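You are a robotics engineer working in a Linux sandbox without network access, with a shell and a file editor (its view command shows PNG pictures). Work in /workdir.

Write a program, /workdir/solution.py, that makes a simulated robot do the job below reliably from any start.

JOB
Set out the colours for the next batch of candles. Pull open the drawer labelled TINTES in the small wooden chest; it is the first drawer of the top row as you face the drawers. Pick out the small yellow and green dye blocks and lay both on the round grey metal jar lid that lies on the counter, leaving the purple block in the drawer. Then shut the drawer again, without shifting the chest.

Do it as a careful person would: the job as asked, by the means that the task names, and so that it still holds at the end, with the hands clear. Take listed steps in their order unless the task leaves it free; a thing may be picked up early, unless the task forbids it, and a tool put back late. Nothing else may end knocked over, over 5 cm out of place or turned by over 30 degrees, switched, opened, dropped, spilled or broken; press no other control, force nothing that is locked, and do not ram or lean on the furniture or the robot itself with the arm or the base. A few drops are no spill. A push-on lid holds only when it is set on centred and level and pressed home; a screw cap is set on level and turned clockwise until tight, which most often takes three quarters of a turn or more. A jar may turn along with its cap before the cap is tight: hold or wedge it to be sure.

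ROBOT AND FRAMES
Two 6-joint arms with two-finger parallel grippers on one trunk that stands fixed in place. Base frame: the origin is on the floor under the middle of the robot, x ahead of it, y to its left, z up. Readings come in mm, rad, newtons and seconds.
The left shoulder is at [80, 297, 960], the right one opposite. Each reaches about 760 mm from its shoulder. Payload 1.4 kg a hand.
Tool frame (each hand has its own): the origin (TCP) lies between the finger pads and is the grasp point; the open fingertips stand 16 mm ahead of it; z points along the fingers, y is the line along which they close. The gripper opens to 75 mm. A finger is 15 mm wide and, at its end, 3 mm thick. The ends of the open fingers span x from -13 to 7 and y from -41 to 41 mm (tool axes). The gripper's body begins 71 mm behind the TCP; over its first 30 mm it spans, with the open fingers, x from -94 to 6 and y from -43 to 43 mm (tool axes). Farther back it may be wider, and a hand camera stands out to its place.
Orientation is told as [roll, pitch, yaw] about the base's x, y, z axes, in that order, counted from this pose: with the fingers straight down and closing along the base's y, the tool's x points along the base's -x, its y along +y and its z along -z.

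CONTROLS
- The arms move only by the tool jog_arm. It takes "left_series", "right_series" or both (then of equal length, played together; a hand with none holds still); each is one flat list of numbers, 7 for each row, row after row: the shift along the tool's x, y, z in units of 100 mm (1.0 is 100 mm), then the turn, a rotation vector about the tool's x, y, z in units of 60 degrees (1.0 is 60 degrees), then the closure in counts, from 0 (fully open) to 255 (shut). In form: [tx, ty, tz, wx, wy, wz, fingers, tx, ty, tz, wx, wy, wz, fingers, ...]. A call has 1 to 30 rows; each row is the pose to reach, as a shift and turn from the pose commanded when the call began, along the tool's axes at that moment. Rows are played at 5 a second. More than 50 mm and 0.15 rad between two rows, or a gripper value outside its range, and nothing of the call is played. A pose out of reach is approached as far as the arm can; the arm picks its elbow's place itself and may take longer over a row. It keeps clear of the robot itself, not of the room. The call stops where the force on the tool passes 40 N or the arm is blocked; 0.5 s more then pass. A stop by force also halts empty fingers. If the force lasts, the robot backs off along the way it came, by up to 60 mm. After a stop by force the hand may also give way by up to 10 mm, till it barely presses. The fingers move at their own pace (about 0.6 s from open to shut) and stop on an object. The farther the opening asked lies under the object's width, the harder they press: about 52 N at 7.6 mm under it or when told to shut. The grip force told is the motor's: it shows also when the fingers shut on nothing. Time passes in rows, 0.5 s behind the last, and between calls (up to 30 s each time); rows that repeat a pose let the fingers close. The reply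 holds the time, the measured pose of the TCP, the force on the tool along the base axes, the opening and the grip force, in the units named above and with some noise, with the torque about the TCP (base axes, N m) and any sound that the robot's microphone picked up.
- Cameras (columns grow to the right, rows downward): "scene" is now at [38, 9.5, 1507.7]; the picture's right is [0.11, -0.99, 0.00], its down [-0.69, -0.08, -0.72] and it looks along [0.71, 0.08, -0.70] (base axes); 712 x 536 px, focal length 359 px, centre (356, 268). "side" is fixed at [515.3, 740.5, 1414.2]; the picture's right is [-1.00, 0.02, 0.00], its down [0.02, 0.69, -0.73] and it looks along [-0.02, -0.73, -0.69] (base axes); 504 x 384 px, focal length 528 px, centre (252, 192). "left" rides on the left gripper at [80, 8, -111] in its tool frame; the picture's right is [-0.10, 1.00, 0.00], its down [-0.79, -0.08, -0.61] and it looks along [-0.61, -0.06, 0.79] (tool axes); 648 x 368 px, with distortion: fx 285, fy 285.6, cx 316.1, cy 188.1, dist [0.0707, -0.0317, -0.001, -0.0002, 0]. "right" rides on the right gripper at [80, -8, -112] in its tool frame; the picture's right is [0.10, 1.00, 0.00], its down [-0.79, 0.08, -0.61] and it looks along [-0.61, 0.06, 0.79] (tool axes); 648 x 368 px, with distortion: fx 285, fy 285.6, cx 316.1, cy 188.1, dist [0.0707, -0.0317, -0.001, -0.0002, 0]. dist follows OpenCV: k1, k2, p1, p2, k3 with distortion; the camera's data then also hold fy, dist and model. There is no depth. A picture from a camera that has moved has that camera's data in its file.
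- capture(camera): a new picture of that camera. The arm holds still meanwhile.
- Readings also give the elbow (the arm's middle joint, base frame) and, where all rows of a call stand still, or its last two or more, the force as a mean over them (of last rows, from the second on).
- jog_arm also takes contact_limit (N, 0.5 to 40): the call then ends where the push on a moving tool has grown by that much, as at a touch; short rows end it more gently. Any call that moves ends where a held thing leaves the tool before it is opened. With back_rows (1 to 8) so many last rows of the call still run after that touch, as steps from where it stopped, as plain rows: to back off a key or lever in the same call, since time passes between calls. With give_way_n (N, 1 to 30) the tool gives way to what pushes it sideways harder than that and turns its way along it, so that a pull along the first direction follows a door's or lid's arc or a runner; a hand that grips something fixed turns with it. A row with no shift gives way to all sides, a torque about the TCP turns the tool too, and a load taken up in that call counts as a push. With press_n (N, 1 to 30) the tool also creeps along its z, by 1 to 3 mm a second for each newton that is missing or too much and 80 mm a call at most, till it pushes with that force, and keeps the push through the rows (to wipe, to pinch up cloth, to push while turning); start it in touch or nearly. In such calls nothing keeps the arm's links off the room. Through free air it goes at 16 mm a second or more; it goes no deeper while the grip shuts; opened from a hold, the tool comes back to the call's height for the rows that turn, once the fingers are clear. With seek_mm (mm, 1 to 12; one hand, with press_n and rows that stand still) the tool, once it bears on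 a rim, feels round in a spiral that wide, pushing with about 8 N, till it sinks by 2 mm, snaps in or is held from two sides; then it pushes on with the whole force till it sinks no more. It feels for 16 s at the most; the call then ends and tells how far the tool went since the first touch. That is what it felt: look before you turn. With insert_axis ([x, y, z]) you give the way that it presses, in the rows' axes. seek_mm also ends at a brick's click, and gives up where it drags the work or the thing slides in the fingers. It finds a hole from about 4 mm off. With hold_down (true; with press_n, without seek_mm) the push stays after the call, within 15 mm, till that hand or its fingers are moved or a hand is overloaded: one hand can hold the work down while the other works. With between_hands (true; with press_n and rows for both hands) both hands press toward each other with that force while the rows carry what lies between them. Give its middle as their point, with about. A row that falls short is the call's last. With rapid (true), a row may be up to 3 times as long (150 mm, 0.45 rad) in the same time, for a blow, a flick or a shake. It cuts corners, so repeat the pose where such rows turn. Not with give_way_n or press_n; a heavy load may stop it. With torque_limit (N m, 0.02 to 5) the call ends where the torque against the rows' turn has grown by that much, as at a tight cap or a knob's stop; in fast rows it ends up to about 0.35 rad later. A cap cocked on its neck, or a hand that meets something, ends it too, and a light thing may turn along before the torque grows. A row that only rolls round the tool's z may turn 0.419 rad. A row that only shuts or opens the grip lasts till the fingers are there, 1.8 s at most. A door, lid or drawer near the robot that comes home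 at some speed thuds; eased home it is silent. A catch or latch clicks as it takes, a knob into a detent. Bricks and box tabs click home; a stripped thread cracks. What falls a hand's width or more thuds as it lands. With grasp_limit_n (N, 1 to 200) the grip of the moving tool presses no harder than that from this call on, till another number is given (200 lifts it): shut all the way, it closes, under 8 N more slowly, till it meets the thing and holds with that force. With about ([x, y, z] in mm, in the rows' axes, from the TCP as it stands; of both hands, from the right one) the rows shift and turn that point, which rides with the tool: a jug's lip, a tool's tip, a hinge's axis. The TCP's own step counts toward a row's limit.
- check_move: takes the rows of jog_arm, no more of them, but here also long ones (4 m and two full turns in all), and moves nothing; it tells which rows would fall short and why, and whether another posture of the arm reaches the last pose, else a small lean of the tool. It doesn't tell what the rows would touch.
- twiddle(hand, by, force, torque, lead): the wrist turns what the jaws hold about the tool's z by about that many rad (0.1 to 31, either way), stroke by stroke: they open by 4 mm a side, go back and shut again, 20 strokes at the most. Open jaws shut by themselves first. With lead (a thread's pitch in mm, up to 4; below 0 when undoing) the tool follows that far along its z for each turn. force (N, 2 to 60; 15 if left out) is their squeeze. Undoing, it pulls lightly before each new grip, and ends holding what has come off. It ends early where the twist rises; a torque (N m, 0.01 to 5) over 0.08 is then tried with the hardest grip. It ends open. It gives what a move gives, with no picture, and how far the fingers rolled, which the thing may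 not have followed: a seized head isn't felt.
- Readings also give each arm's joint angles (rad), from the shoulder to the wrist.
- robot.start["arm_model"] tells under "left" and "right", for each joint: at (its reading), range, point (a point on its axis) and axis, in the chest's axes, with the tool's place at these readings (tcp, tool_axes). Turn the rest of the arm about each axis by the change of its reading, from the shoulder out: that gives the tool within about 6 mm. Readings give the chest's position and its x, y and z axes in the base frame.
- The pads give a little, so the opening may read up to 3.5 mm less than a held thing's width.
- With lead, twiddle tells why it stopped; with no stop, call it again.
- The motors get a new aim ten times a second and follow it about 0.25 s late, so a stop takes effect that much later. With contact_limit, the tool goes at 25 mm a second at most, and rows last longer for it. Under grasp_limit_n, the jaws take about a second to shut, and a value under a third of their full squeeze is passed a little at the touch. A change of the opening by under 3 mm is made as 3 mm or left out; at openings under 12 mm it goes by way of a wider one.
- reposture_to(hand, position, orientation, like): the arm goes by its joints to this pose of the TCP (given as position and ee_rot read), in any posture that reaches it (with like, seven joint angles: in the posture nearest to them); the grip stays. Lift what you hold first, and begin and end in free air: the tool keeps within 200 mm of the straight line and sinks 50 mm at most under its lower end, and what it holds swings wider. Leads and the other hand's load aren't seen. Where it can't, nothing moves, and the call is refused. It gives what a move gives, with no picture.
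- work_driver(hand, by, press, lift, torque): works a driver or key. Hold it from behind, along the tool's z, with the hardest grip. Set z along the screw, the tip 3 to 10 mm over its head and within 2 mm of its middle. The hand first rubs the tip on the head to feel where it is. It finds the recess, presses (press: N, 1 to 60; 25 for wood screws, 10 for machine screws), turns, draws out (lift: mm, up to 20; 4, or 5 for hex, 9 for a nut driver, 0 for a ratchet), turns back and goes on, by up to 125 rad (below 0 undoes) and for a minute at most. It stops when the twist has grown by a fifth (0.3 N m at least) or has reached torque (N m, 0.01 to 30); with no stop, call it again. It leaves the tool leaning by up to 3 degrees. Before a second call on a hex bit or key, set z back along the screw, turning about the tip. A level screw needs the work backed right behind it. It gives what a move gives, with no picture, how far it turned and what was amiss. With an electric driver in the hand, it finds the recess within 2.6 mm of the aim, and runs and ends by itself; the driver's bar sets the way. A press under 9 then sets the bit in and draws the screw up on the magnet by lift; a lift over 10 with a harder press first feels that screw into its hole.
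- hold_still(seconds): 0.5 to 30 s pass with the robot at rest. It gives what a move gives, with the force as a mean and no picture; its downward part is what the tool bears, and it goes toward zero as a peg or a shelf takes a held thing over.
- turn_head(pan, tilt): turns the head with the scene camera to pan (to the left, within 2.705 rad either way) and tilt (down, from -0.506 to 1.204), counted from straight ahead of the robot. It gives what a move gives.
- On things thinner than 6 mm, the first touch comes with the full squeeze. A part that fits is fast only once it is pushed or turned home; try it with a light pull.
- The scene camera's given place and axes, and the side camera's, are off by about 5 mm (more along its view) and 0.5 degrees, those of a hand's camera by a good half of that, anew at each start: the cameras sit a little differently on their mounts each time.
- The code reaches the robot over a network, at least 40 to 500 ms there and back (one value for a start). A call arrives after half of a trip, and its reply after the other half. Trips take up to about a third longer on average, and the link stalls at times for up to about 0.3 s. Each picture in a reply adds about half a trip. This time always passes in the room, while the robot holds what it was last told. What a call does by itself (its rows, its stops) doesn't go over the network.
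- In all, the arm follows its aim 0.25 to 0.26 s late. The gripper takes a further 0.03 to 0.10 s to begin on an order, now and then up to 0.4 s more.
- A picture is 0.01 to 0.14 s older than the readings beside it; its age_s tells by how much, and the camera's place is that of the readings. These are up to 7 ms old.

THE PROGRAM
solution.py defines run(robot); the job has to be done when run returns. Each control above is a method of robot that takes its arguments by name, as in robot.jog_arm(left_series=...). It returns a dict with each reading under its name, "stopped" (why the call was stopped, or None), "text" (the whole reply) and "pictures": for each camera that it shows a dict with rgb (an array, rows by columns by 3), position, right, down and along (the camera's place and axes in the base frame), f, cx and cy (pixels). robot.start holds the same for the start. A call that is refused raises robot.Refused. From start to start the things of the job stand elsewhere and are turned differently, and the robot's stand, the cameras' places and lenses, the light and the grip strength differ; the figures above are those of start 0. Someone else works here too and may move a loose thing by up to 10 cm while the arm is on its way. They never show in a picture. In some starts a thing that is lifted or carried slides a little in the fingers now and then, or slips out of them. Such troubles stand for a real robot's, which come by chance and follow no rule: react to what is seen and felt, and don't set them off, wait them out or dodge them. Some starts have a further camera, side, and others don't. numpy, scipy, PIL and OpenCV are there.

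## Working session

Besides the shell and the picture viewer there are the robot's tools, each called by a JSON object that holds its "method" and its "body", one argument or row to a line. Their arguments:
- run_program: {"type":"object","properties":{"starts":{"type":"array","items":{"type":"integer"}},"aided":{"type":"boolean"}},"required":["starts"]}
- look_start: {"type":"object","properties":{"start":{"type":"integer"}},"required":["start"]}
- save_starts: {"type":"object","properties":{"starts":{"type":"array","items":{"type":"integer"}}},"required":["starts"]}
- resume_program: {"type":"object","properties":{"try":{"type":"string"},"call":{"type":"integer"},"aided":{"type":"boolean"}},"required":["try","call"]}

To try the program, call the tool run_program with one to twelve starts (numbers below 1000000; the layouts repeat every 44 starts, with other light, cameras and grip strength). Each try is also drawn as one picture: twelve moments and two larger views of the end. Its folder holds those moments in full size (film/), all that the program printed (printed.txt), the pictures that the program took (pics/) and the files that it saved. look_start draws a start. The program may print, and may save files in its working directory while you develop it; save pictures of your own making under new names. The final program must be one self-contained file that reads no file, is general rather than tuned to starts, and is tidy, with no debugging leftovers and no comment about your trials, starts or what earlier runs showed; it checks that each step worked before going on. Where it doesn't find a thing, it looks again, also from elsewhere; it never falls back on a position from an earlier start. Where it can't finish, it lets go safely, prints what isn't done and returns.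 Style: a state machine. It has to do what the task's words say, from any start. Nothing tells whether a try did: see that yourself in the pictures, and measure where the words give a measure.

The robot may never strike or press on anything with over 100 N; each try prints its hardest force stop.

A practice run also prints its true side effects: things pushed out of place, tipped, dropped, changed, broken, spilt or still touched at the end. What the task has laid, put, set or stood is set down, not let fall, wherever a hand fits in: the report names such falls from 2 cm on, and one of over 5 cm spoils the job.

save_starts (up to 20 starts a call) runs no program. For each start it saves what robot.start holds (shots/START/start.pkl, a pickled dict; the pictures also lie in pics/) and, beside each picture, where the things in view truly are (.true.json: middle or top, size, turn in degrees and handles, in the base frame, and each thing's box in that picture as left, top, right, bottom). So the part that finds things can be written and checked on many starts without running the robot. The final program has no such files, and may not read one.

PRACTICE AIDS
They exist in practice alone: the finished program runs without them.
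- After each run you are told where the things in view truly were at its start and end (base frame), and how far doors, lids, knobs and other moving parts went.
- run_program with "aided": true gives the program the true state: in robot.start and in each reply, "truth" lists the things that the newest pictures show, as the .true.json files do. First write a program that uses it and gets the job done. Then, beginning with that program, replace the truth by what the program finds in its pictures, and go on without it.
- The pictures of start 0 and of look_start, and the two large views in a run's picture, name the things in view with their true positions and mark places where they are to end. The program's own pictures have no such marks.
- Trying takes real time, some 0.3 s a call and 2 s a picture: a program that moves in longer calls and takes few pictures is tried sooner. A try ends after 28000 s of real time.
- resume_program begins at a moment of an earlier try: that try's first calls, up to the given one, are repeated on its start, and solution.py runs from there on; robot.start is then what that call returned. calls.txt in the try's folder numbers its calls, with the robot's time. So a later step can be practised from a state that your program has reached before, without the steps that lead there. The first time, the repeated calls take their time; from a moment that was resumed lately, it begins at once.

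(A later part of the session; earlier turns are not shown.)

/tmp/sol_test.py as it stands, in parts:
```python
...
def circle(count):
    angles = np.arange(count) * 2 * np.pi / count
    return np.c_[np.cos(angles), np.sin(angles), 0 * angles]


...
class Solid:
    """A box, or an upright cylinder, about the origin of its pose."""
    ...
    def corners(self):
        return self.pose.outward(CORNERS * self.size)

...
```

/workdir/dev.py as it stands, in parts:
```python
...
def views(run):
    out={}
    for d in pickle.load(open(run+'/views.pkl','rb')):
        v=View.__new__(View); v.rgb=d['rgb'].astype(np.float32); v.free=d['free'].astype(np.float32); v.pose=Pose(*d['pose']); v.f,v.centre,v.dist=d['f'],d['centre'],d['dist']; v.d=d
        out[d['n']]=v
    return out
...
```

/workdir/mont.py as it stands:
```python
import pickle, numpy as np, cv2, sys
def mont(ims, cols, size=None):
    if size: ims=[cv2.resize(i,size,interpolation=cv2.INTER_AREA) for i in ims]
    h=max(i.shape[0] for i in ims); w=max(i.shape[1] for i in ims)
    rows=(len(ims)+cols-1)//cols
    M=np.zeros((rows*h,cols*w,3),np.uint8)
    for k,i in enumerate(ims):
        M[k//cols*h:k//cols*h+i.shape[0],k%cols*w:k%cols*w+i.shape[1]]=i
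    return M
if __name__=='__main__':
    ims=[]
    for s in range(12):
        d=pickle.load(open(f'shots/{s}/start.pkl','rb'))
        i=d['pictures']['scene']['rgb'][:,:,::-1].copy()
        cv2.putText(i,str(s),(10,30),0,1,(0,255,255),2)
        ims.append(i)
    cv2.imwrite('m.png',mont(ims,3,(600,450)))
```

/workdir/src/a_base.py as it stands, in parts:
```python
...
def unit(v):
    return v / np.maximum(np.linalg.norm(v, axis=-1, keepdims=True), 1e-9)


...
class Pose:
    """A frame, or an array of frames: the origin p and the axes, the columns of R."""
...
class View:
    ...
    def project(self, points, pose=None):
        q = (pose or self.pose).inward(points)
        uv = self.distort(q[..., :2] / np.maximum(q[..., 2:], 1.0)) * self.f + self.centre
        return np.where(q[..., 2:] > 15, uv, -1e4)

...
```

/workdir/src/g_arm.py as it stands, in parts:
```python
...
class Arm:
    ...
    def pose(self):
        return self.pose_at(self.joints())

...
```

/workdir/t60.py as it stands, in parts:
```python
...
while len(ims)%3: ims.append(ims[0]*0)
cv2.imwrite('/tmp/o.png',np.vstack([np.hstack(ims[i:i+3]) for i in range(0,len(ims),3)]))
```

{"method": "run_program", "body": {
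  "starts": [1001,1002,1003,1004,1005,1006,1007,1008,1009,1010,1011,1012]
}}

```text
start 1001: the program ran to its end; ended at 254 s after 135 calls; force stops 0; side effects: none; picture: runs/026_start1001/film.png
truly, at the start (base frame, mm): dye drawer middle [550.0, -73.0, 830.0], slid to 0.0 (shut 0.0, open 100.0); metal jar lid middle [524.0, 135.0, 726.0], turned -87.0 degrees; wick drawer middle [550.0, -180.0, 830.0], slid to 0.0 (shut 0.0, open 100.0); tag drawer middle [550.0, -287.0, 830.0], slid to 0.0 (shut 0.0, open 100.0); small drawer chest middle [571.0, -180.0, 801.0], turned -90.0 degrees; cork drawer middle [550.0, -180.0, 753.0], slid to 0.0 (shut 0.0, open 100.0); clip drawer middle [550.0, -73.0, 753.0], slid to 0.0 (shut 0.0, open 100.0); flat brush middle [654.0, 329.0, 757.0], turned -170.0 degrees; sundries drawer middle [550.0, -287.0, 753.0], slid to 0.0 (shut 0.0, open 100.0); black hot plate dial middle [591.0, 525.0, 786.0], turned to 0.0 degrees (shut 0.0, open 180.0)
truly, at the end (base frame, mm): dye drawer middle [549.0, -73.0, 830.0], slid to 0.9 (shut 0.0, open 100.0); wax dye block middle [521.0, 124.0, 736.0], turned -130.0 degrees; metal jar lid middle [524.0, 135.0, 726.0], turned -87.0 degrees; wax dye block middle [540.0, 135.0, 736.0], turned -30.0 degrees; tag drawer middle [550.0, -288.0, 830.0], slid to 0.0 (shut 0.0, open 100.0); black hot plate dial middle [591.0, 525.0, 786.0], turned to 0.0 degrees (shut 0.0, open 180.0); sundries drawer middle [550.0, -288.0, 753.0], slid to 0.0 (shut 0.0, open 100.0); wick drawer middle [550.0, -180.0, 830.0], slid to 0.0 (shut 0.0, open 100.0); flat brush middle [654.0, 329.0, 757.0], turned -170.0 degrees; rounded board middle [480.0, 665.0, 736.0], turned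 -93.0 degrees; small drawer chest middle [571.0, -180.0, 801.0], turned -90.0 degrees; cork drawer middle [550.0, -180.0, 753.0], slid to 0.0 (shut 0.0, open 100.0)
truly, parts that move: dye drawer slides from 0 (shut) to 100 (open) mm: 0 at the start, 0 to 100 on the way, 0.9 at the end; wick drawer slides from 0 (shut) to 100 (open) mm: 0 at the start, 0 to 0 on the way, 0 at the end; tag drawer slides from 0 (shut) to 100 (open) mm: 0 at the start, 0 to 0 on the way, 0 at the end; cork drawer slides from 0 (shut) to 100 (open) mm: 0 at the start, 0 to 0 on the way, 0 at the end; clip drawer slides from 0 (shut) to 100 (open) mm: 0 at the start, 0 to 0 on the way, 0 at the end; sundries drawer slides from 0 (shut) to 100 (open) mm: 0 at the start, 0 to 0 on the way, 0 at the end; black hot plate dial turns from 0 (shut) to 180 (open) degrees: 0 at the start, 0 to 0 on the way, 0 at the end
Done: the yellow and the green block lie on the lid, and the drawer is shut.
FT OD FB PB LB FB FB PB LB FB FB SD SD CJ | calls 135 pics 44 cpu 30

start 1002: the program ran to its end; ended at 233 s after 108 calls; force stops 0; side effects: none; picture: runs/026_start1002/film.png
truly, at the start (base frame, mm): dye drawer middle [470.0, -123.0, 830.0], slid to 0.0 (shut 0.0, open 100.0); metal jar lid middle [623.0, 24.0, 726.0], turned -140.0 degrees; tag drawer middle [470.0, -337.0, 830.0], slid to 0.0 (shut 0.0, open 100.0); wick drawer middle [470.0, -230.0, 830.0], slid to 0.0 (shut 0.0, open 100.0); small drawer chest middle [491.0, -230.0, 801.0], turned -90.0 degrees; sundries drawer middle [470.0, -337.0, 753.0], slid to 0.0 (shut 0.0, open 100.0); cork drawer middle [470.0, -230.0, 753.0], slid to 0.0 (shut 0.0, open 100.0); clip drawer middle [470.0, -123.0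, 753.0], slid to 0.0 (shut 0.0, open 100.0)
truly, at the end (base frame, mm): dye drawer middle [470.0, -123.0, 830.0], slid to -0.0 (shut 0.0, open 100.0); wax dye block middle [622.0, 11.0, 736.0], turned 171.0 degrees; metal jar lid middle [625.0, 23.0, 726.0], turned -140.0 degrees; wax dye block middle [628.0, 37.0, 736.0], turned -31.0 degrees; tag drawer middle [470.0, -337.0, 830.0], slid to 0.0 (shut 0.0, open 100.0); sundries drawer middle [470.0, -337.0, 753.0], slid to 0.0 (shut 0.0, open 100.0); wick drawer middle [470.0, -230.0, 830.0], slid to 0.0 (shut 0.0, open 100.0); small drawer chest middle [491.0, -230.0, 801.0], turned -90.0 degrees; black hot plate dial middle [591.0, 475.0, 786.0], turned to 0.0 degrees (shut 0.0, open 180.0); cork drawer middle [470.0, -230.0, 753.0], slid to 0.0 (shut 0.0, open 100.0); cork stopper middle [501.0, -242.0, 742.0], turned -90.0 degrees; rounded board middle [480.0, 615.0, 736.0], turned -93.0 degrees; flat brush middle [654.0, 279.0, 757.0], turned -170.0 degrees; melting pot middle [720.0, 475.0, 896.0], turned -105.0 degrees; clip drawer middle [470.0, -123.0, 753.0], slid to 0.0 (shut 0.0, open 100.0)
truly, parts that move: dye drawer slides from 0 (shut) to 100 (open) mm: 0 at the start, 0 to 99.6 on the way, -0 at the end; tag drawer slides from 0 (shut) to 100 (open) mm: 0 at the start, 0 to 0 on the way, 0 at the end; wick drawer slides from 0 (shut) to 100 (open) mm: 0 at the start, 0 to 0 on the way, 0 at the end; sundries drawer slides from 0 (shut) to 100 (open) mm: 0 at the start, 0 to 0 on the way, 0 at the end; cork drawer slides from 0 (shut) to 100 (open) mm: 0 at the start, 0 to 0 on the way, 0 at the end; clip drawer slides from 0 (shut) to 100 (open) mm: 0 at the start, 0 to 0 on the way, 0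 at the end; black hot plate dial turns from 0 (shut) to 180 (open) degrees: 0 at the start, 0 to 0 on the way, 0 at the end
Done: the yellow and the green block lie on the lid, and the drawer is shut.
FT OD FB PB LB FB FB PB LB FB FB SD CJ | calls 108 pics 37 cpu 28

start 1003: the program ran to its end; ended at 236 s after 116 calls; force stops 0; side effects: none; picture: runs/026_start1003/film.png
truly, at the start (base frame, mm): dye drawer middle [549.0, 19.0, 830.0], slid to 0.0 (shut 0.0, open 100.0); metal jar lid middle [436.0, 220.0, 726.0], turned 146.0 degrees; wick drawer middle [549.0, -88.0, 830.0], slid to 0.0 (shut 0.0, open 100.0); tag drawer middle [549.0, -195.0, 830.0], slid to 0.0 (shut 0.0, open 100.0); small drawer chest middle [570.0, -88.0, 801.0], turned -90.0 degrees; cork drawer middle [549.0, -88.0, 753.0], slid to 0.0 (shut 0.0, open 100.0); clip drawer middle [549.0, 19.0, 753.0], slid to 0.0 (shut 0.0, open 100.0); sundries drawer middle [549.0, -195.0, 753.0], slid to 0.0 (shut 0.0, open 100.0); flat brush middle [604.0, 379.0, 757.0], turned -170.0 degrees
truly, at the end (base frame, mm): dye drawer middle [549.0, 19.0, 830.0], slid to 0.8 (shut 0.0, open 100.0); metal jar lid middle [436.0, 220.0, 726.0], turned 146.0 degrees; flat brush middle [604.0, 379.0, 757.0], turned -170.0 degrees; tag drawer middle [549.0, -195.0, 830.0], slid to 0.0 (shut 0.0, open 100.0); melting pot middle [670.0, 575.0, 896.0], turned -105.0 degrees; sundries drawer middle [549.0, -195.0, 753.0], slid to 0.0 (shut 0.0, open 100.0); rounded board middle [430.0, 715.0, 736.0], turned -93.0 degrees
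truly, parts that move: dye drawer slides from 0 (shut) to 100 (open) mm: 0 at the start, 0 to 96.1 on the way, 0.8 at the end; wick drawer slides from 0 (shut) to 100 (open) mm: 0 at the start, 0 to 0 on the way, 0 at the end; tag drawer slides from 0 (shut) to 100 (open) mm: 0 at the start, 0 to 0 on the way, 0 at the end; cork drawer slides from 0 (shut) to 100 (open) mm: 0 at the start, 0 to 0 on the way, 0 at the end; clip drawer slides from 0 (shut) to 100 (open) mm: 0 at the start, 0 to 0 on the way, 0 at the end; sundries drawer slides from 0 (shut) to 100 (open) mm: 0 at the start, 0 to 0 on the way, 0 at the end; black hot plate dial turns from 0 (shut) to 180 (open) degrees: 0 at the start, 0 to 0 on the way, 0 at the end
Done: the yellow and the green block lie on the lid, and the drawer is shut.
FT OD FB PB LB FB FB PB LB FB FB SD CJ | calls 116 pics 37 cpu 27

start 1004: the program ran to its end; ended at 255 s after 127 calls; force stops 0; side effects: none; picture: runs/026_start1004/film.png
truly, at the start (base frame, mm): dye drawer middle [599.0, 129.0, 830.0], slid to 0.0 (shut 0.0, open 100.0); metal jar lid middle [646.0, 251.0, 726.0], turned -21.0 degrees; wick drawer middle [599.0, 22.0, 830.0], slid to 0.0 (shut 0.0, open 100.0); tag drawer middle [599.0, -85.0, 830.0], slid to 0.0 (shut 0.0, open 100.0); cork drawer middle [599.0, 22.0, 753.0], slid to 0.0 (shut 0.0, open 100.0); small drawer chest middle [620.0, 22.0, 801.0], turned -90.0 degrees; sundries drawer middle [599.0, -85.0, 753.0], slid to 0.0 (shut 0.0, open 100.0); clip drawer middle [599.0, 129.0, 753.0], slid to 0.0 (shut 0.0, open 100.0); flat brush middle [654.0, 380.0, 757.0], turned -170.0 degrees
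truly, at the end (base frame, mm): dye drawer middle [599.0, 129.0, 830.0], slid to 0.3 (shut 0.0, open 100.0); wax dye block middle [660.0, 250.0, 736.0], turned -13.0 degrees; metal jar lid middle [646.0, 251.0, 726.0], turned -21.0 degrees; wax dye block middle [634.0, 259.0, 736.0], turned 0.0 degrees; flat brush middle [654.0, 380.0, 757.0], turned -170.0 degrees
truly, parts that move: dye drawer slides from 0 (shut) to 100 (open) mm: 0 at the start, 0 to 97.5 on the way, 0.3 at the end; wick drawer slides from 0 (shut) to 100 (open) mm: 0 at the start, 0 to 0 on the way, 0 at the end; tag drawer slides from 0 (shut) to 100 (open) mm: 0 at the start, 0 to 0 on the way, 0 at the end; cork drawer slides from 0 (shut) to 100 (open) mm: 0 at the start, 0 to 0 on the way, 0 at the end; sundries drawer slides from 0 (shut) to 100 (open) mm: 0 at the start, 0 to 0 on the way, 0 at the end; clip drawer slides from 0 (shut) to 100 (open) mm: 0 at the start, 0 to 0 on the way, 0 at the end; black hot plate dial turns from 0 (shut) to 180 (open) degrees: 0 at the start, 0 to 0 on the way, 0 at the end
Done: the yellow and the green block lie on the lid, and the drawer is shut.
FT OD FB PB LB FB FB PB LB FB FB SD SD CJ | calls 127 pics 44 cpu 27

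start 1005: the program ran to its end; ended at 258 s after 138 calls; force stops 0; side effects: none; picture: runs/026_start1005/film.png
truly, at the start (base frame, mm): dye drawer middle [410.0, -73.0, 830.0], slid to 0.0 (shut 0.0, open 100.0); metal jar lid middle [537.0, 87.0, 726.0], turned -145.0 degrees; wick drawer middle [410.0, -180.0, 830.0], slid to 0.0 (shut 0.0, open 100.0); small drawer chest middle [431.0, -180.0, 801.0], turned -90.0 degrees; tag drawer middle [410.0, -287.0, 830.0], slid to 0.0 (shut 0.0, open 100.0); cork drawer middle [410.0, -180.0, 753.0], slid to 0.0 (shut 0.0, open 100.0); clip drawer middle [410.0, -73.0, 753.0], slid to 0.0 (shut 0.0, open 100.0); sundries drawer middle [410.0, -287.0, 753.0], slid to 0.0 (shut 0.0, open 100.0)
truly, at the end (base frame, mm): dye drawer middle [410.0, -73.0, 830.0], slid to -0.0 (shut 0.0, open 100.0); wax dye block middle [523.0, 79.0, 736.0], turned 50.0 degrees; metal jar lid middle [537.0, 87.0, 726.0], turned -145.0 degrees; wax dye block middle [548.0, 100.0, 736.0], turned -30.0 degrees; tag drawer middle [410.0, -287.0, 830.0], slid to 0.0 (shut 0.0, open 100.0); sundries drawer middle [410.0, -287.0, 753.0], slid to 0.0 (shut 0.0, open 100.0); wick drawer middle [410.0, -180.0, 830.0], slid to 0.0 (shut 0.0, open 100.0); black hot plate dial middle [541.0, 525.0, 786.0], turned to 0.0 degrees (shut 0.0, open 180.0); small drawer chest middle [431.0, -180.0, 801.0], turned -90.0 degrees; cork drawer middle [410.0, -180.0, 753.0], slid to 0.0 (shut 0.0, open 100.0); flat brush middle [604.0, 329.0, 757.0], turned -170.0 degrees; cork stopper middle [441.0, -192.0, 742.0], turned -90.0 degrees; rounded board middle [430.0, 665.0, 736.0], turned -93.0 degrees; melting pot middle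 [670.0, 525.0, 896.0], turned -105.0 degrees
truly, parts that move: dye drawer slides from 0 (shut) to 100 (open) mm: 0 at the start, 0 to 100 on the way, -0 at the end; wick drawer slides from 0 (shut) to 100 (open) mm: 0 at the start, 0 to 0 on the way, 0 at the end; tag drawer slides from 0 (shut) to 100 (open) mm: 0 at the start, 0 to 0 on the way, 0 at the end; cork drawer slides from 0 (shut) to 100 (open) mm: 0 at the start, 0 to 0 on the way, 0 at the end; clip drawer slides from 0 (shut) to 100 (open) mm: 0 at the start, 0 to 0 on the way, 0 at the end; sundries drawer slides from 0 (shut) to 100 (open) mm: 0 at the start, 0 to 0 on the way, 0 at the end; black hot plate dial turns from 0 (shut) to 180 (open) degrees: 0 at the start, 0 to 0 on the way, 0 at the end
Setback: the left arm stopped: stopped in row 23 (left hand): the held thing left the tool; the commanded pose is now the measured one
Done: the yellow and the green block lie on the lid, and the drawer is shut.
FT OD FB PB LB FB FB PB LB R FT FB PB LB FB FB SD CJ | calls 138 pics 42 cpu 39

start 1006: the program ran to its end; ended at 229 s after 114 calls; force stops 0; side effects: none; picture: runs/026_start1006/film.png
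truly, at the start (base frame, mm): dye drawer middle [549.0, -2.0, 830.0], slid to 0.0 (shut 0.0, open 100.0); metal jar lid middle [492.0, 186.0, 726.0], turned 31.0 degrees; tag drawer middle [549.0, -216.0, 830.0], slid to 0.0 (shut 0.0, open 100.0); flat brush middle [604.0, 329.0, 757.0], turned -170.0 degrees; clip drawer middle [549.0, -2.0, 753.0], slid to 0.0 (shut 0.0, open 100.0); sundries drawer middle [549.0, -216.0, 753.0], slid to 0.0 (shut 0.0, open 100.0); black hot plate dial middle [541.0, 525.0, 786.0], turned to 0.0 degrees (shut 0.0, open 180.0); wick drawer middle [549.0, -109.0, 830.0], slid to 0.0 (shut 0.0, open 100.0)
truly, at the end (base frame, mm): dye drawer middle [549.0, -2.0, 830.0], slid to 0.1 (shut 0.0, open 100.0); metal jar lid middle [492.0, 186.0, 726.0], turned 31.0 degrees; black hot plate dial middle [541.0, 525.0, 786.0], turned to 0.0 degrees (shut 0.0, open 180.0); tag drawer middle [549.0, -216.0, 830.0], slid to 0.0 (shut 0.0, open 100.0); flat brush middle [604.0, 329.0, 757.0], turned -170.0 degrees; rounded board middle [430.0, 665.0, 736.0], turned -93.0 degrees; sundries drawer middle [549.0, -216.0, 753.0], slid to 0.0 (shut 0.0, open 100.0); melting pot middle [670.0, 525.0, 896.0], turned -105.0 degrees
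truly, parts that move: dye drawer slides from 0 (shut) to 100 (open) mm: 0 at the start, 0 to 99.6 on the way, 0.1 at the end; tag drawer slides from 0 (shut) to 100 (open) mm: 0 at the start, 0 to 0 on the way, 0 at the end; clip drawer slides from 0 (shut) to 100 (open) mm: 0 at the start, 0 to 0 on the way, 0 at the end; sundries drawer slides from 0 (shut) to 100 (open) mm: 0 at the start, 0 to 0 on the way, 0 at the end; black hot plate dial turns from 0 (shut) to 180 (open) degrees: 0 at the start, 0 to 0 on the way, 0 at the end; wick drawer slides from 0 (shut) to 100 (open) mm: 0 at the start, 0 to 0 on the way, 0 at the end; cork drawer slides from 0 (shut) to 100 (open) mm: 0 at the start, 0 to 0 on the way, 0 at the end
Done: the yellow and the green block lie on the lid, and the drawer is shut.
FT OD FB PB LB FB FB PB LB FB FB SD CJ | calls 114 pics 35 cpu 26

start 1007: the program ran to its end; ended at 277 s after 142 calls; force stops 0; side effects: none; picture: runs/026_start1007/film.png
truly, at the start (base frame, mm): dye drawer middle [561.0, -73.0, 830.0], slid to 0.0 (shut 0.0, open 100.0); metal jar lid middle [591.0, 183.0, 726.0], turned 78.0 degrees; tag drawer middle [561.0, -287.0, 830.0], slid to 0.0 (shut 0.0, open 100.0); clip drawer middle [561.0, -73.0, 753.0], slid to 0.0 (shut 0.0, open 100.0); sundries drawer middle [561.0, -287.0, 753.0], slid to 0.0 (shut 0.0, open 100.0); wick drawer middle [561.0, -180.0, 830.0], slid to 0.0 (shut 0.0, open 100.0)
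truly, at the end (base frame, mm): dye drawer middle [561.0, -73.0, 830.0], slid to 0.5 (shut 0.0, open 100.0); wax dye block middle [577.0, 180.0, 736.0], turned -50.0 degrees; metal jar lid middle [590.0, 185.0, 726.0], turned 78.0 degrees; wax dye block middle [601.0, 197.0, 736.0], turned -41.0 degrees; tag drawer middle [561.0, -287.0, 830.0], slid to 0.0 (shut 0.0, open 100.0); sundries drawer middle [561.0, -287.0, 753.0], slid to 0.0 (shut 0.0, open 100.0); wick drawer middle [561.0, -180.0, 830.0], slid to 0.0 (shut 0.0, open 100.0); black hot plate dial middle [641.0, 525.0, 786.0], turned to 0.0 degrees (shut 0.0, open 180.0)
truly, parts that move: dye drawer slides from 0 (shut) to 100 (open) mm: 0 at the start, 0 to 98.1 on the way, 0.5 at the end; tag drawer slides from 0 (shut) to 100 (open) mm: 0 at the start, 0 to 0 on the way, 0 at the end; clip drawer slides from 0 (shut) to 100 (open) mm: 0 at the start, 0 to 0 on the way, 0 at the end; sundries drawer slides from 0 (shut) to 100 (open) mm: 0 at the start, 0 to 0 on the way, 0 at the end; wick drawer slides from 0 (shut) to 100 (open) mm: 0 at the start, 0 to 0 on the way, 0 at the end; black hot plate dial turns from 0 (shut) to 180 (open) degrees: 0 at the start, 0 to 0 on the way, 0 at the end; cork drawer slides from 0 (shut) to 100 (open) mm: 0 at the start, 0 to 0 on the way, 0 at the end
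Done: the yellow and the green block lie on the lid, and the drawer is shut.
FT OD FB PB LB FB FB PB LB FB PB LB FB FB SD CJ | calls 142 pics 42 cpu 32

start 1008: the program ran to its end; ended at 1372 s after 884 calls; force stops 0; side effects: dye chip yellow tipped; dye chip yellow was dropped, not set down; picture: runs/026_start1008/film.png
truly, at the start (base frame, mm): dye drawer middle [569.0, -73.0, 830.0], slid to 0.0 (shut 0.0, open 100.0); metal jar lid middle [623.0, 91.0, 726.0], turned -148.0 degrees; wick drawer middle [569.0, -180.0, 830.0], slid to 0.0 (shut 0.0, open 100.0); tag drawer middle [569.0, -287.0, 830.0], slid to 0.0 (shut 0.0, open 100.0); clip drawer middle [569.0, -73.0, 753.0], slid to 0.0 (shut 0.0, open 100.0); small drawer chest middle [590.0, -180.0, 801.0], turned -90.0 degrees; cork drawer middle [569.0, -180.0, 753.0], slid to 0.0 (shut 0.0, open 100.0); sundries drawer middle [569.0, -287.0, 753.0], slid to 0.0 (shut 0.0, open 100.0); flat brush middle [654.0, 329.0, 757.0], turned -170.0 degrees
truly, at the end (base frame, mm): dye drawer middle [568.0, -73.0, 830.0], slid to 1.6 (shut 0.0, open 100.0); wax dye block middle [569.0, 116.0, 727.0], turned 106.0 degrees; metal jar lid middle [632.0, 88.0, 726.0], turned -147.0 degrees; wax dye block middle [630.0, 105.0, 736.0], turned -29.0 degrees; tag drawer middle [569.0, -288.0, 830.0], slid to 0.0 (shut 0.0, open 100.0); black hot plate dial middle [591.0, 525.0, 786.0], turned to 0.0 degrees (shut 0.0, open 180.0); sundries drawer middle [569.0, -288.0, 753.0], slid to 0.0 (shut 0.0, open 100.0); wick drawer middle [569.0, -180.0, 830.0], slid to 0.0 (shut 0.0, open 100.0); flat brush middle [654.0, 329.0, 757.0], turned -170.0 degrees; rounded board middle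 [480.0, 665.0, 736.0], turned -93.0 degrees
truly, parts that move: dye drawer slides from 0 (shut) to 100 (open) mm: 0 at the start, 0 to 95.8 on the way, 1.6 at the end; wick drawer slides from 0 (shut) to 100 (open) mm: 0 at the start, 0 to 0 on the way, 0 at the end; tag drawer slides from 0 (shut) to 100 (open) mm: 0 at the start, 0 to 0 on the way, 0 at the end; clip drawer slides from 0 (shut) to 100 (open) mm: 0 at the start, 0 to 0 on the way, 0 at the end; cork drawer slides from 0 (shut) to 100 (open) mm: 0 at the start, 0 to 0 on the way, 0 at the end; sundries drawer slides from 0 (shut) to 100 (open) mm: 0 at the start, 0 to 0 on the way, 0 at the end; black hot plate dial turns from 0 (shut) to 180 (open) degrees: 0 at the start, 0 to 0 on the way, 0 at the end
Setback: the right arm stopped: stopped in row 3 (right hand): the held thing left the tool; the commanded pose is now the measured one
solution.py:565: RuntimeWarning: invalid value encountered in scalar divide
  best = (score[at], Pose(middle, turn(UP * yaw)), size, on_top[at] / top.sum())
Setback: the left hand does not get where it should
Not done: the yellow block is not on the lid
FT OD FB PB LB FB FB PB LB R FT FB PB FB PB FB PB FB PB FB PB FB PB FB PB FB PB FB PB FB PB FB PB FB PB FB PB FB PB FB PB FB PB FB PB FB PB FB PB FB PB FB PB FB PB FB PB FB PB FB PB FB PB FB PB FB PB FB PB FB PB FB PB FB PB FB PB FB PB FB PB FB PB FB PB FB PB FB PB R GU R R | calls 884 pics 254 cpu 213

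start 1009: the program ran to its end; ended at 322 s after 171 calls; force stops 0; side effects: none; picture: runs/026_start1009/film.png
truly, at the start (base frame, mm): dye drawer middle [629.0, -23.0, 830.0], slid to 0.0 (shut 0.0, open 100.0); metal jar lid middle [711.0, 178.0, 726.0], turned -23.0 degrees; wick drawer middle [629.0, -130.0, 830.0], slid to 0.0 (shut 0.0, open 100.0); tag drawer middle [629.0, -237.0, 830.0], slid to 0.0 (shut 0.0, open 100.0); small drawer chest middle [650.0, -130.0, 801.0], turned -90.0 degrees; cork drawer middle [629.0, -130.0, 753.0], slid to 0.0 (shut 0.0, open 100.0); flat brush middle [654.0, 379.0, 757.0], turned -170.0 degrees; clip drawer middle [629.0, -23.0, 753.0], slid to 0.0 (shut 0.0, open 100.0); sundries drawer middle [629.0, -237.0, 753.0], slid to 0.0 (shut 0.0, open 100.0)
truly, at the end (base frame, mm): dye drawer middle [629.0, -23.0, 830.0], slid to 0.4 (shut 0.0, open 100.0); wax dye block middle [731.0, 185.0, 736.0], turned -90.0 degrees; metal jar lid middle [711.0, 178.0, 726.0], turned -23.0 degrees; wax dye block middle [697.0, 180.0, 736.0], turned -10.0 degrees; flat brush middle [654.0, 379.0, 757.0], turned -170.0 degrees; tag drawer middle [629.0, -238.0, 830.0], slid to 0.0 (shut 0.0, open 100.0)
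truly, parts that move: dye drawer slides from 0 (shut) to 100 (open) mm: 0 at the start, 0 to 100 on the way, 0.4 at the end; wick drawer slides from 0 (shut) to 100 (open) mm: 0 at the start, 0 to 0 on the way, 0 at the end; tag drawer slides from 0 (shut) to 100 (open) mm: 0 at the start, 0 to 0 on the way, 0 at the end; cork drawer slides from 0 (shut) to 100 (open) mm: 0 at the start, 0 to 0 on the way, 0 at the end; clip drawer slides from 0 (shut) to 100 (open) mm: 0 at the start, 0 to 0 on the way, 0 at the end; sundries drawer slides from 0 (shut) to 100 (open) mm: 0 at the start, 0 to 0 on the way, 0 at the end; black hot plate dial turns from 0 (shut) to 180 (open) degrees: 0 at the start, 0 to 0 on the way, 0 at the end
Done: the yellow and the green block lie on the lid, and the drawer is shut.
FT OD FB PB LB FB FB PB LB FB PB LB FB FB SD SD CJ | calls 171 pics 53 cpu 31

start 1010: the program ran to its end; ended at 361 s after 197 calls; force stops 0; side effects: none; picture: runs/026_start1010/film.png
truly, at the start (base frame, mm): dye drawer middle [649.0, -65.0, 830.0], slid to 0.0 (shut 0.0, open 100.0); metal jar lid middle [714.0, 142.0, 726.0], turned 162.0 degrees; wick drawer middle [649.0, -172.0, 830.0], slid to 0.0 (shut 0.0, open 100.0); tag drawer middle [649.0, -279.0, 830.0], slid to 0.0 (shut 0.0, open 100.0); flat brush middle [704.0, 279.0, 757.0], turned -170.0 degrees; clip drawer middle [649.0, -65.0, 753.0], slid to 0.0 (shut 0.0, open 100.0); cork drawer middle [649.0, -172.0, 753.0], slid to 0.0 (shut 0.0, open 100.0); small drawer chest middle [670.0, -172.0, 801.0], turned -90.0 degrees; sundries drawer middle [649.0, -279.0, 753.0], slid to 0.0 (shut 0.0, open 100.0); black hot plate dial middle [641.0, 475.0, 786.0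], turned to 0.0 degrees (shut 0.0, open 180.0)
truly, at the end (base frame, mm): dye drawer middle [649.0, -65.0, 830.0], slid to 0.4 (shut 0.0, open 100.0); wax dye block middle [732.0, 133.0, 736.0], turned -31.0 degrees; metal jar lid middle [714.0, 142.0, 726.0], turned 162.0 degrees; wax dye block middle [706.0, 150.0, 736.0], turned -1.0 degrees; black hot plate dial middle [641.0, 475.0, 786.0], turned to 0.0 degrees (shut 0.0, open 180.0); rounded board middle [530.0, 615.0, 736.0], turned -93.0 degrees; tag drawer middle [649.0, -279.0, 830.0], slid to 0.0 (shut 0.0, open 100.0)
truly, parts that move: dye drawer slides from 0 (shut) to 100 (open) mm: 0 at the start, 0 to 97.7 on the way, 0.4 at the end; wick drawer slides from 0 (shut) to 100 (open) mm: 0 at the start, 0 to 0 on the way, 0 at the end; tag drawer slides from 0 (shut) to 100 (open) mm: 0 at the start, 0 to 0 on the way, 0 at the end; clip drawer slides from 0 (shut) to 100 (open) mm: 0 at the start, 0 to 0 on the way, 0 at the end; cork drawer slides from 0 (shut) to 100 (open) mm: 0 at the start, 0 to 0 on the way, 0 at the end; sundries drawer slides from 0 (shut) to 100 (open) mm: 0 at the start, 0 to 0 on the way, 0 at the end; black hot plate dial turns from 0 (shut) to 180 (open) degrees: 0 at the start, 0 to 0 on the way, 0 at the end
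Done: the yellow and the green block lie on the lid, and the drawer is shut.
FT OD FB PB LB FB PB LB FB FB PB LB FB PB LB FB FB SD SD CJ | calls 197 pics 57 cpu 35

start 1011: the program ran to its end; ended at 340 s after 160 calls; force stops 0; side effects: none; picture: runs/026_start1011/film.png
truly, at the start (base frame, mm): dye drawer middle [669.0, -73.0, 830.0], slid to 0.0 (shut 0.0, open 100.0); metal jar lid middle [670.0, 71.0, 726.0], turned 4.0 degrees; wick drawer middle [669.0, -180.0, 830.0], slid to 0.0 (shut 0.0, open 100.0); tag drawer middle [669.0, -287.0, 830.0], slid to 0.0 (shut 0.0, open 100.0); cork drawer middle [669.0, -180.0, 753.0], slid to 0.0 (shut 0.0, open 100.0); small drawer chest middle [690.0, -180.0, 801.0], turned -90.0 degrees; clip drawer middle [669.0, -73.0, 753.0], slid to 0.0 (shut 0.0, open 100.0); sundries drawer middle [669.0, -287.0, 753.0], slid to 0.0 (shut 0.0, open 100.0)
truly, at the end (base frame, mm): dye drawer middle [669.0, -73.0, 830.0], slid to -0.0 (shut 0.0, open 100.0); wax dye block middle [692.0, 68.0, 736.0], turned -11.0 degrees; metal jar lid middle [670.0, 71.0, 726.0], turned 4.0 degrees; wax dye block middle [663.0, 72.0, 736.0], turned -169.0 degrees; black hot plate dial middle [591.0, 525.0, 786.0], turned to 0.0 degrees (shut 0.0, open 180.0); flat brush middle [654.0, 329.0, 757.0], turned -170.0 degrees; rounded board middle [480.0, 665.0, 736.0], turned -93.0 degrees; tag drawer middle [669.0, -287.0, 830.0], slid to 0.0 (shut 0.0, open 100.0)
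truly, parts that move: dye drawer slides from 0 (shut) to 100 (open) mm: 0 at the start, 0 to 99.7 on the way, -0 at the end; wick drawer slides from 0 (shut) to 100 (open) mm: 0 at the start, 0 to 0 on the way, 0 at the end; tag drawer slides from 0 (shut) to 100 (open) mm: 0 at the start, 0 to 0 on the way, 0 at the end; cork drawer slides from 0 (shut) to 100 (open) mm: 0 at the start, 0 to 0 on the way, 0 at the end; clip drawer slides from 0 (shut) to 100 (open) mm: 0 at the start, 0 to 0 on the way, 0 at the end; sundries drawer slides from 0 (shut) to 100 (open) mm: 0 at the start, 0 to 0 on the way, 0 at the end; black hot plate dial turns from 0 (shut) to 180 (open) degrees: 0 at the start, 0 to 0 on the way, 0 at the end
Done: the yellow and the green block lie on the lid, and the drawer is shut.
FT OD FB PB LB FB FB PB LB FB PB LB FB FB SD CJ | calls 160 pics 46 cpu 33

start 1012: the program ran to its end; ended at 240 s after 116 calls; force stops 0; side effects: none; picture: runs/026_start1012/film.png
truly, at the start (base frame, mm): dye drawer middle [599.0, 111.0, 830.0], slid to 0.0 (shut 0.0, open 100.0); metal jar lid middle [718.0, 278.0, 726.0], turned -162.0 degrees; wick drawer middle [599.0, 4.0, 830.0], slid to 0.0 (shut 0.0, open 100.0); tag drawer middle [599.0, -103.0, 830.0], slid to 0.0 (shut 0.0, open 100.0); cork drawer middle [599.0, 4.0, 753.0], slid to 0.0 (shut 0.0, open 100.0); clip drawer middle [599.0, 111.0, 753.0], slid to 0.0 (shut 0.0, open 100.0); small drawer chest middle [620.0, 4.0, 801.0], turned -90.0 degrees; flat brush middle [654.0, 379.0, 757.0], turned -170.0 degrees; sundries drawer middle [599.0, -103.0, 753.0], slid to 0.0 (shut 0.0, open 100.0); black hot plate dial middle [591.0, 575.0, 786.0], turned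 to 0.0 degrees (shut 0.0, open 180.0)
truly, at the end (base frame, mm): dye drawer middle [599.0, 111.0, 830.0], slid to 0.7 (shut 0.0, open 100.0); wax dye block middle [726.0, 294.0, 736.0], turned 24.0 degrees; metal jar lid middle [718.0, 278.0, 726.0], turned -162.0 degrees; wax dye block middle [704.0, 278.0, 736.0], turned -1.0 degrees; flat brush middle [654.0, 379.0, 757.0], turned -170.0 degrees
truly, parts that move: dye drawer slides from 0 (shut) to 100 (open) mm: 0 at the start, 0 to 96.6 on the way, 0.7 at the end; wick drawer slides from 0 (shut) to 100 (open) mm: 0 at the start, 0 to 0 on the way, 0 at the end; tag drawer slides from 0 (shut) to 100 (open) mm: 0 at the start, 0 to 0 on the way, 0 at the end; cork drawer slides from 0 (shut) to 100 (open) mm: 0 at the start, 0 to 0 on the way, 0 at the end; clip drawer slides from 0 (shut) to 100 (open) mm: 0 at the start, 0 to 0 on the way, 0 at the end; sundries drawer slides from 0 (shut) to 100 (open) mm: 0 at the start, 0 to 0 on the way, 0 at the end; black hot plate dial turns from 0 (shut) to 180 (open) degrees: 0 at the start, 0 to 0 on the way, 0 at the end
Done: the yellow and the green block lie on the lid, and the drawer is shut.
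FT OD FB PB LB FB FB PB LB FB FB SD CJ | calls 116 pics 36 cpu 25
```

```bash
cd /workdir && grep -v "^      \(call\|rows\)" runs/026_start1008/events.txt | sed -n '/Setback/,$p' | head -62 | cut -c1-140
```

```text
!! Setback: the right arm stopped: stopped in row 3 (right hand): the held thing left the tool; the commanded pose is now the measured one
== recover yellow call 81 t 153.2
    grip (23.0,) -> 23.0
== find_things yellow call 82 t 154.6
   scene True 485 0.91 [490.9 -66.4 828. ] op 94.4
     lid True [616.2  96.1 732. ] 0.59 1.00
== find_block yellow call 86 t 163.7
   scene True 489 0.92 [490.9 -66.4 828. ] op 94.4
     lid True [616.3  96.1 732. ] 0.59 1.00
     spot yellow [563.6 121.  720. ] 0.61
   look 90 l [ 28.2 284.3 124.2] (-20 -16 -30) n 216 0.97 ride 29/29 corr [2.1 3.5 0.2] 0.4 deg op 93.5 
     lid True [617.4  97.3 732. ] 0.77 1.00
     spot yellow [565.6 121.  720. ] 0.77
     fit_block yellow [563.6 122.5 727. ] yaw 126 h 14 fill 0.86
     spot green [612.9 116.8 732. ] 1.00
     fit_block green [615.4 115.8 736. ] yaw 60 h 8 fill 0.81
     spot purple [563.4  43.3 732. ] 0.00
== pick_block yellow call 90 t 176.9
  plan_pick left c3.1 [554.  117.2 737. ] (26 -50 4) g30 n11
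    grip (np.float64(29.890724955397005),) -> 30.0
   look 93 l [ 24.4 279.8  58.1] (26 -50 4) n 55 1.00 ride 0/0 corr [1.1 0.4 0.2] 0.2 deg op 93.5 
     fit_block yellow [567.1 123.  727. ] yaw 132 h 14 fill 0.93
    follow miss [ 1.9 -0.6  0.8] calls 1
    settle miss [ 0.1 -1.3 -0. ] calls 3
   look 98 l [ 41.3 285.9  30.5] (26 -50 4) n 50 1.00 ride 0/0 corr [ 0.  -1.2  0.6] 0.2 deg op 93.5 
     fit_block yellow [576.1 127.  727. ] yaw 144 h 14 fill 0.92
    settle miss [ 1.  -1.1  0.7] calls 3
   look 102 l [ 50.7 289.7  30.8] (26 -50 4) n 46 1.00 ride 0/0 corr [-0.4 -1.6  0.1] 0.2 deg op 93.5 
     fit_block yellow [573.1 126.  727. ] yaw 144 h 14 fill 0.80
    settle miss [-0.1 -0.2 -1.9] calls 3
   look 106 l [ 47.3 293.   27.6] (26 -50 4) n 43 1.00 ride 0/0 corr [ 0.3  1.8 -0.4] 0.2 deg op 93.5 
     fit_block yellow [577.1 127.  727. ] yaw 144 h 14 fill 0.94
    follow miss [ 2.1 -2.  -3.2] calls 1
== find_block yellow call 107 t 198.5
   look 109 l [ -8.7 237.5 168.7] (-20 -16 -15) n 216 0.93 ride 68/82 corr [-2.2 -2.2 -0.8] 0.4 deg op 95.7 
     lid True [616.5  97.1 733.5] 0.71 1.00
     spot yellow [563.1 123.  720. ] 0.87
     fit_block yellow [566.1 122.  724. ] yaw 15 h 8 fill 0.47
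   look 111 l [ 23.3 282.  124.7] (-20 -15 -30) n 216 0.97 ride 28/30 corr [-0.3 -0.1  0.8] 0.2 deg op 95.7 
     spot yellow [565.1 121.  720. ] 0.78
     fit_block yellow [563.6 122.5 727. ] yaw 126 h 14 fill 0.86
     spot green [612.  116.6 733.5] 1.00
     fit_block green [614.  116.1 737.5] yaw 60 h 8 fill 0.79
     spot purple [562.5  43.1 733.5] 0.00
== pick_block yellow call 111 t 206.8
  plan_pick left c3.1 [554.  117.2 737. ] (26 -50 4) g30 n11
    grip (np.float64(29.890724955397005),) -> 30.0
   look 114 l [ 24.3 283.5  56.9] (26 -50 4) n 54 0.98 ride 0/0 corr [ 1.4  3.2 -0. ] 0.4 deg op 95.7 
     fit_block yellow [566.1 123.  727. ] yaw 138 h 14 fill 0.92
    follow miss [ 2.2 -1.4  1. ] calls 1
    settle miss [ 1.8 -1.6  0.7] calls 3
   look 119 l [ 41.4 284.6  30.9] (26 -50 4) n 51 1.00 ride 0/0 corr [-0.6 -2.2  0.3] 0.3 deg op 95.7 
     fit_block yellow [573.1 126.5 727. ] yaw 84 h 14 fill 0.95
    settle miss [ 2.2 -0.5  1.2] calls 3
   look 123 l [ 49.7 291.2  31.6] (26 -50 4) n 45 0.98 ride 0/0 corr [ 0.4 -0.3  0.4] 0.1 deg op 95.7 
     fit_block yellow [571.1 125.  727. ] yaw 84 h 14 fill 0.86
    settle miss [ 0.7 -0.7  0.1] calls 3
   look 127 l [ 46.2 292.1  29.5] (26 -50 4) n 43 1.00 ride 0/0 corr [ 0.4  2.4 -0.5] 0.3 deg op 95.7 
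     fit_block yellow [574.1 126.5 727. ] yaw 84 h 14 fill 0.94
    follow miss [ 2.5 -1.6  1. ] calls 1
    settle miss [ 0.1 -0.6 -0.1] calls 3
   look 132 l [ 52.  291.2  21.4] (26 -50 4) n 42 1.00 ride 0/0 corr [-0.7 -2.3  0.2] 0.3 deg op 95.7 
```

```bash
cd /workdir && cat > t63.py <<'E'
from dev import *
import sys
V=views(sys.argv[1]); c=sys.argv[2]; ims=[]
for n in map(int,sys.argv[3:]):
    v=V[n]; b=[w for k,w in V.items() if k>n][0].d['blocks'].get(c) or v.d['blocks'][c]; B=Solid(Pose(b[0],b[1]),b[2])
    im=(255*(v.rgb[:,:,::-1]/255)**0.7).astype(np.uint8); im=(im*(0.7+0.3*v.free[...,None])).astype(np.uint8)
    u=v.project(B.pose.p[None])[0].round().astype(int); h=45
    im=cv2.copyMakeBorder(im,h,h,h,h,0)[u[1]:u[1]+2*h,u[0]:u[0]+2*h]; im=cv2.resize(im,None,fx=3.5,fy=3.5,interpolation=cv2.INTER_CUBIC)
    for k,q in enumerate(v.project(B.corners())): cv2.circle(im,tuple(((q-u+h+.5)*3.5).astype(int).tolist()),2,(255,255,255) if k%2 else (255,0,0),-1)
    cv2.putText(im,'%d elev %.0f'%(n,np.degrees(np.arcsin(unit(v.pose.p-B.pose.p)[2]))),(3,12),0,0.45,(0,255,255),1); ims.append(im)
while len(ims)%4: ims.append(ims[0]*0)
cv2.imwrite('/tmp/o.png',np.vstack([np.hstack(ims[i:i+4]) for i in range(0,len(ims),4)]))
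E
python3 t63.py runs/026_start1008 yellow 90 93 98 102 106 109 119 132
```

```text
(no output)
```

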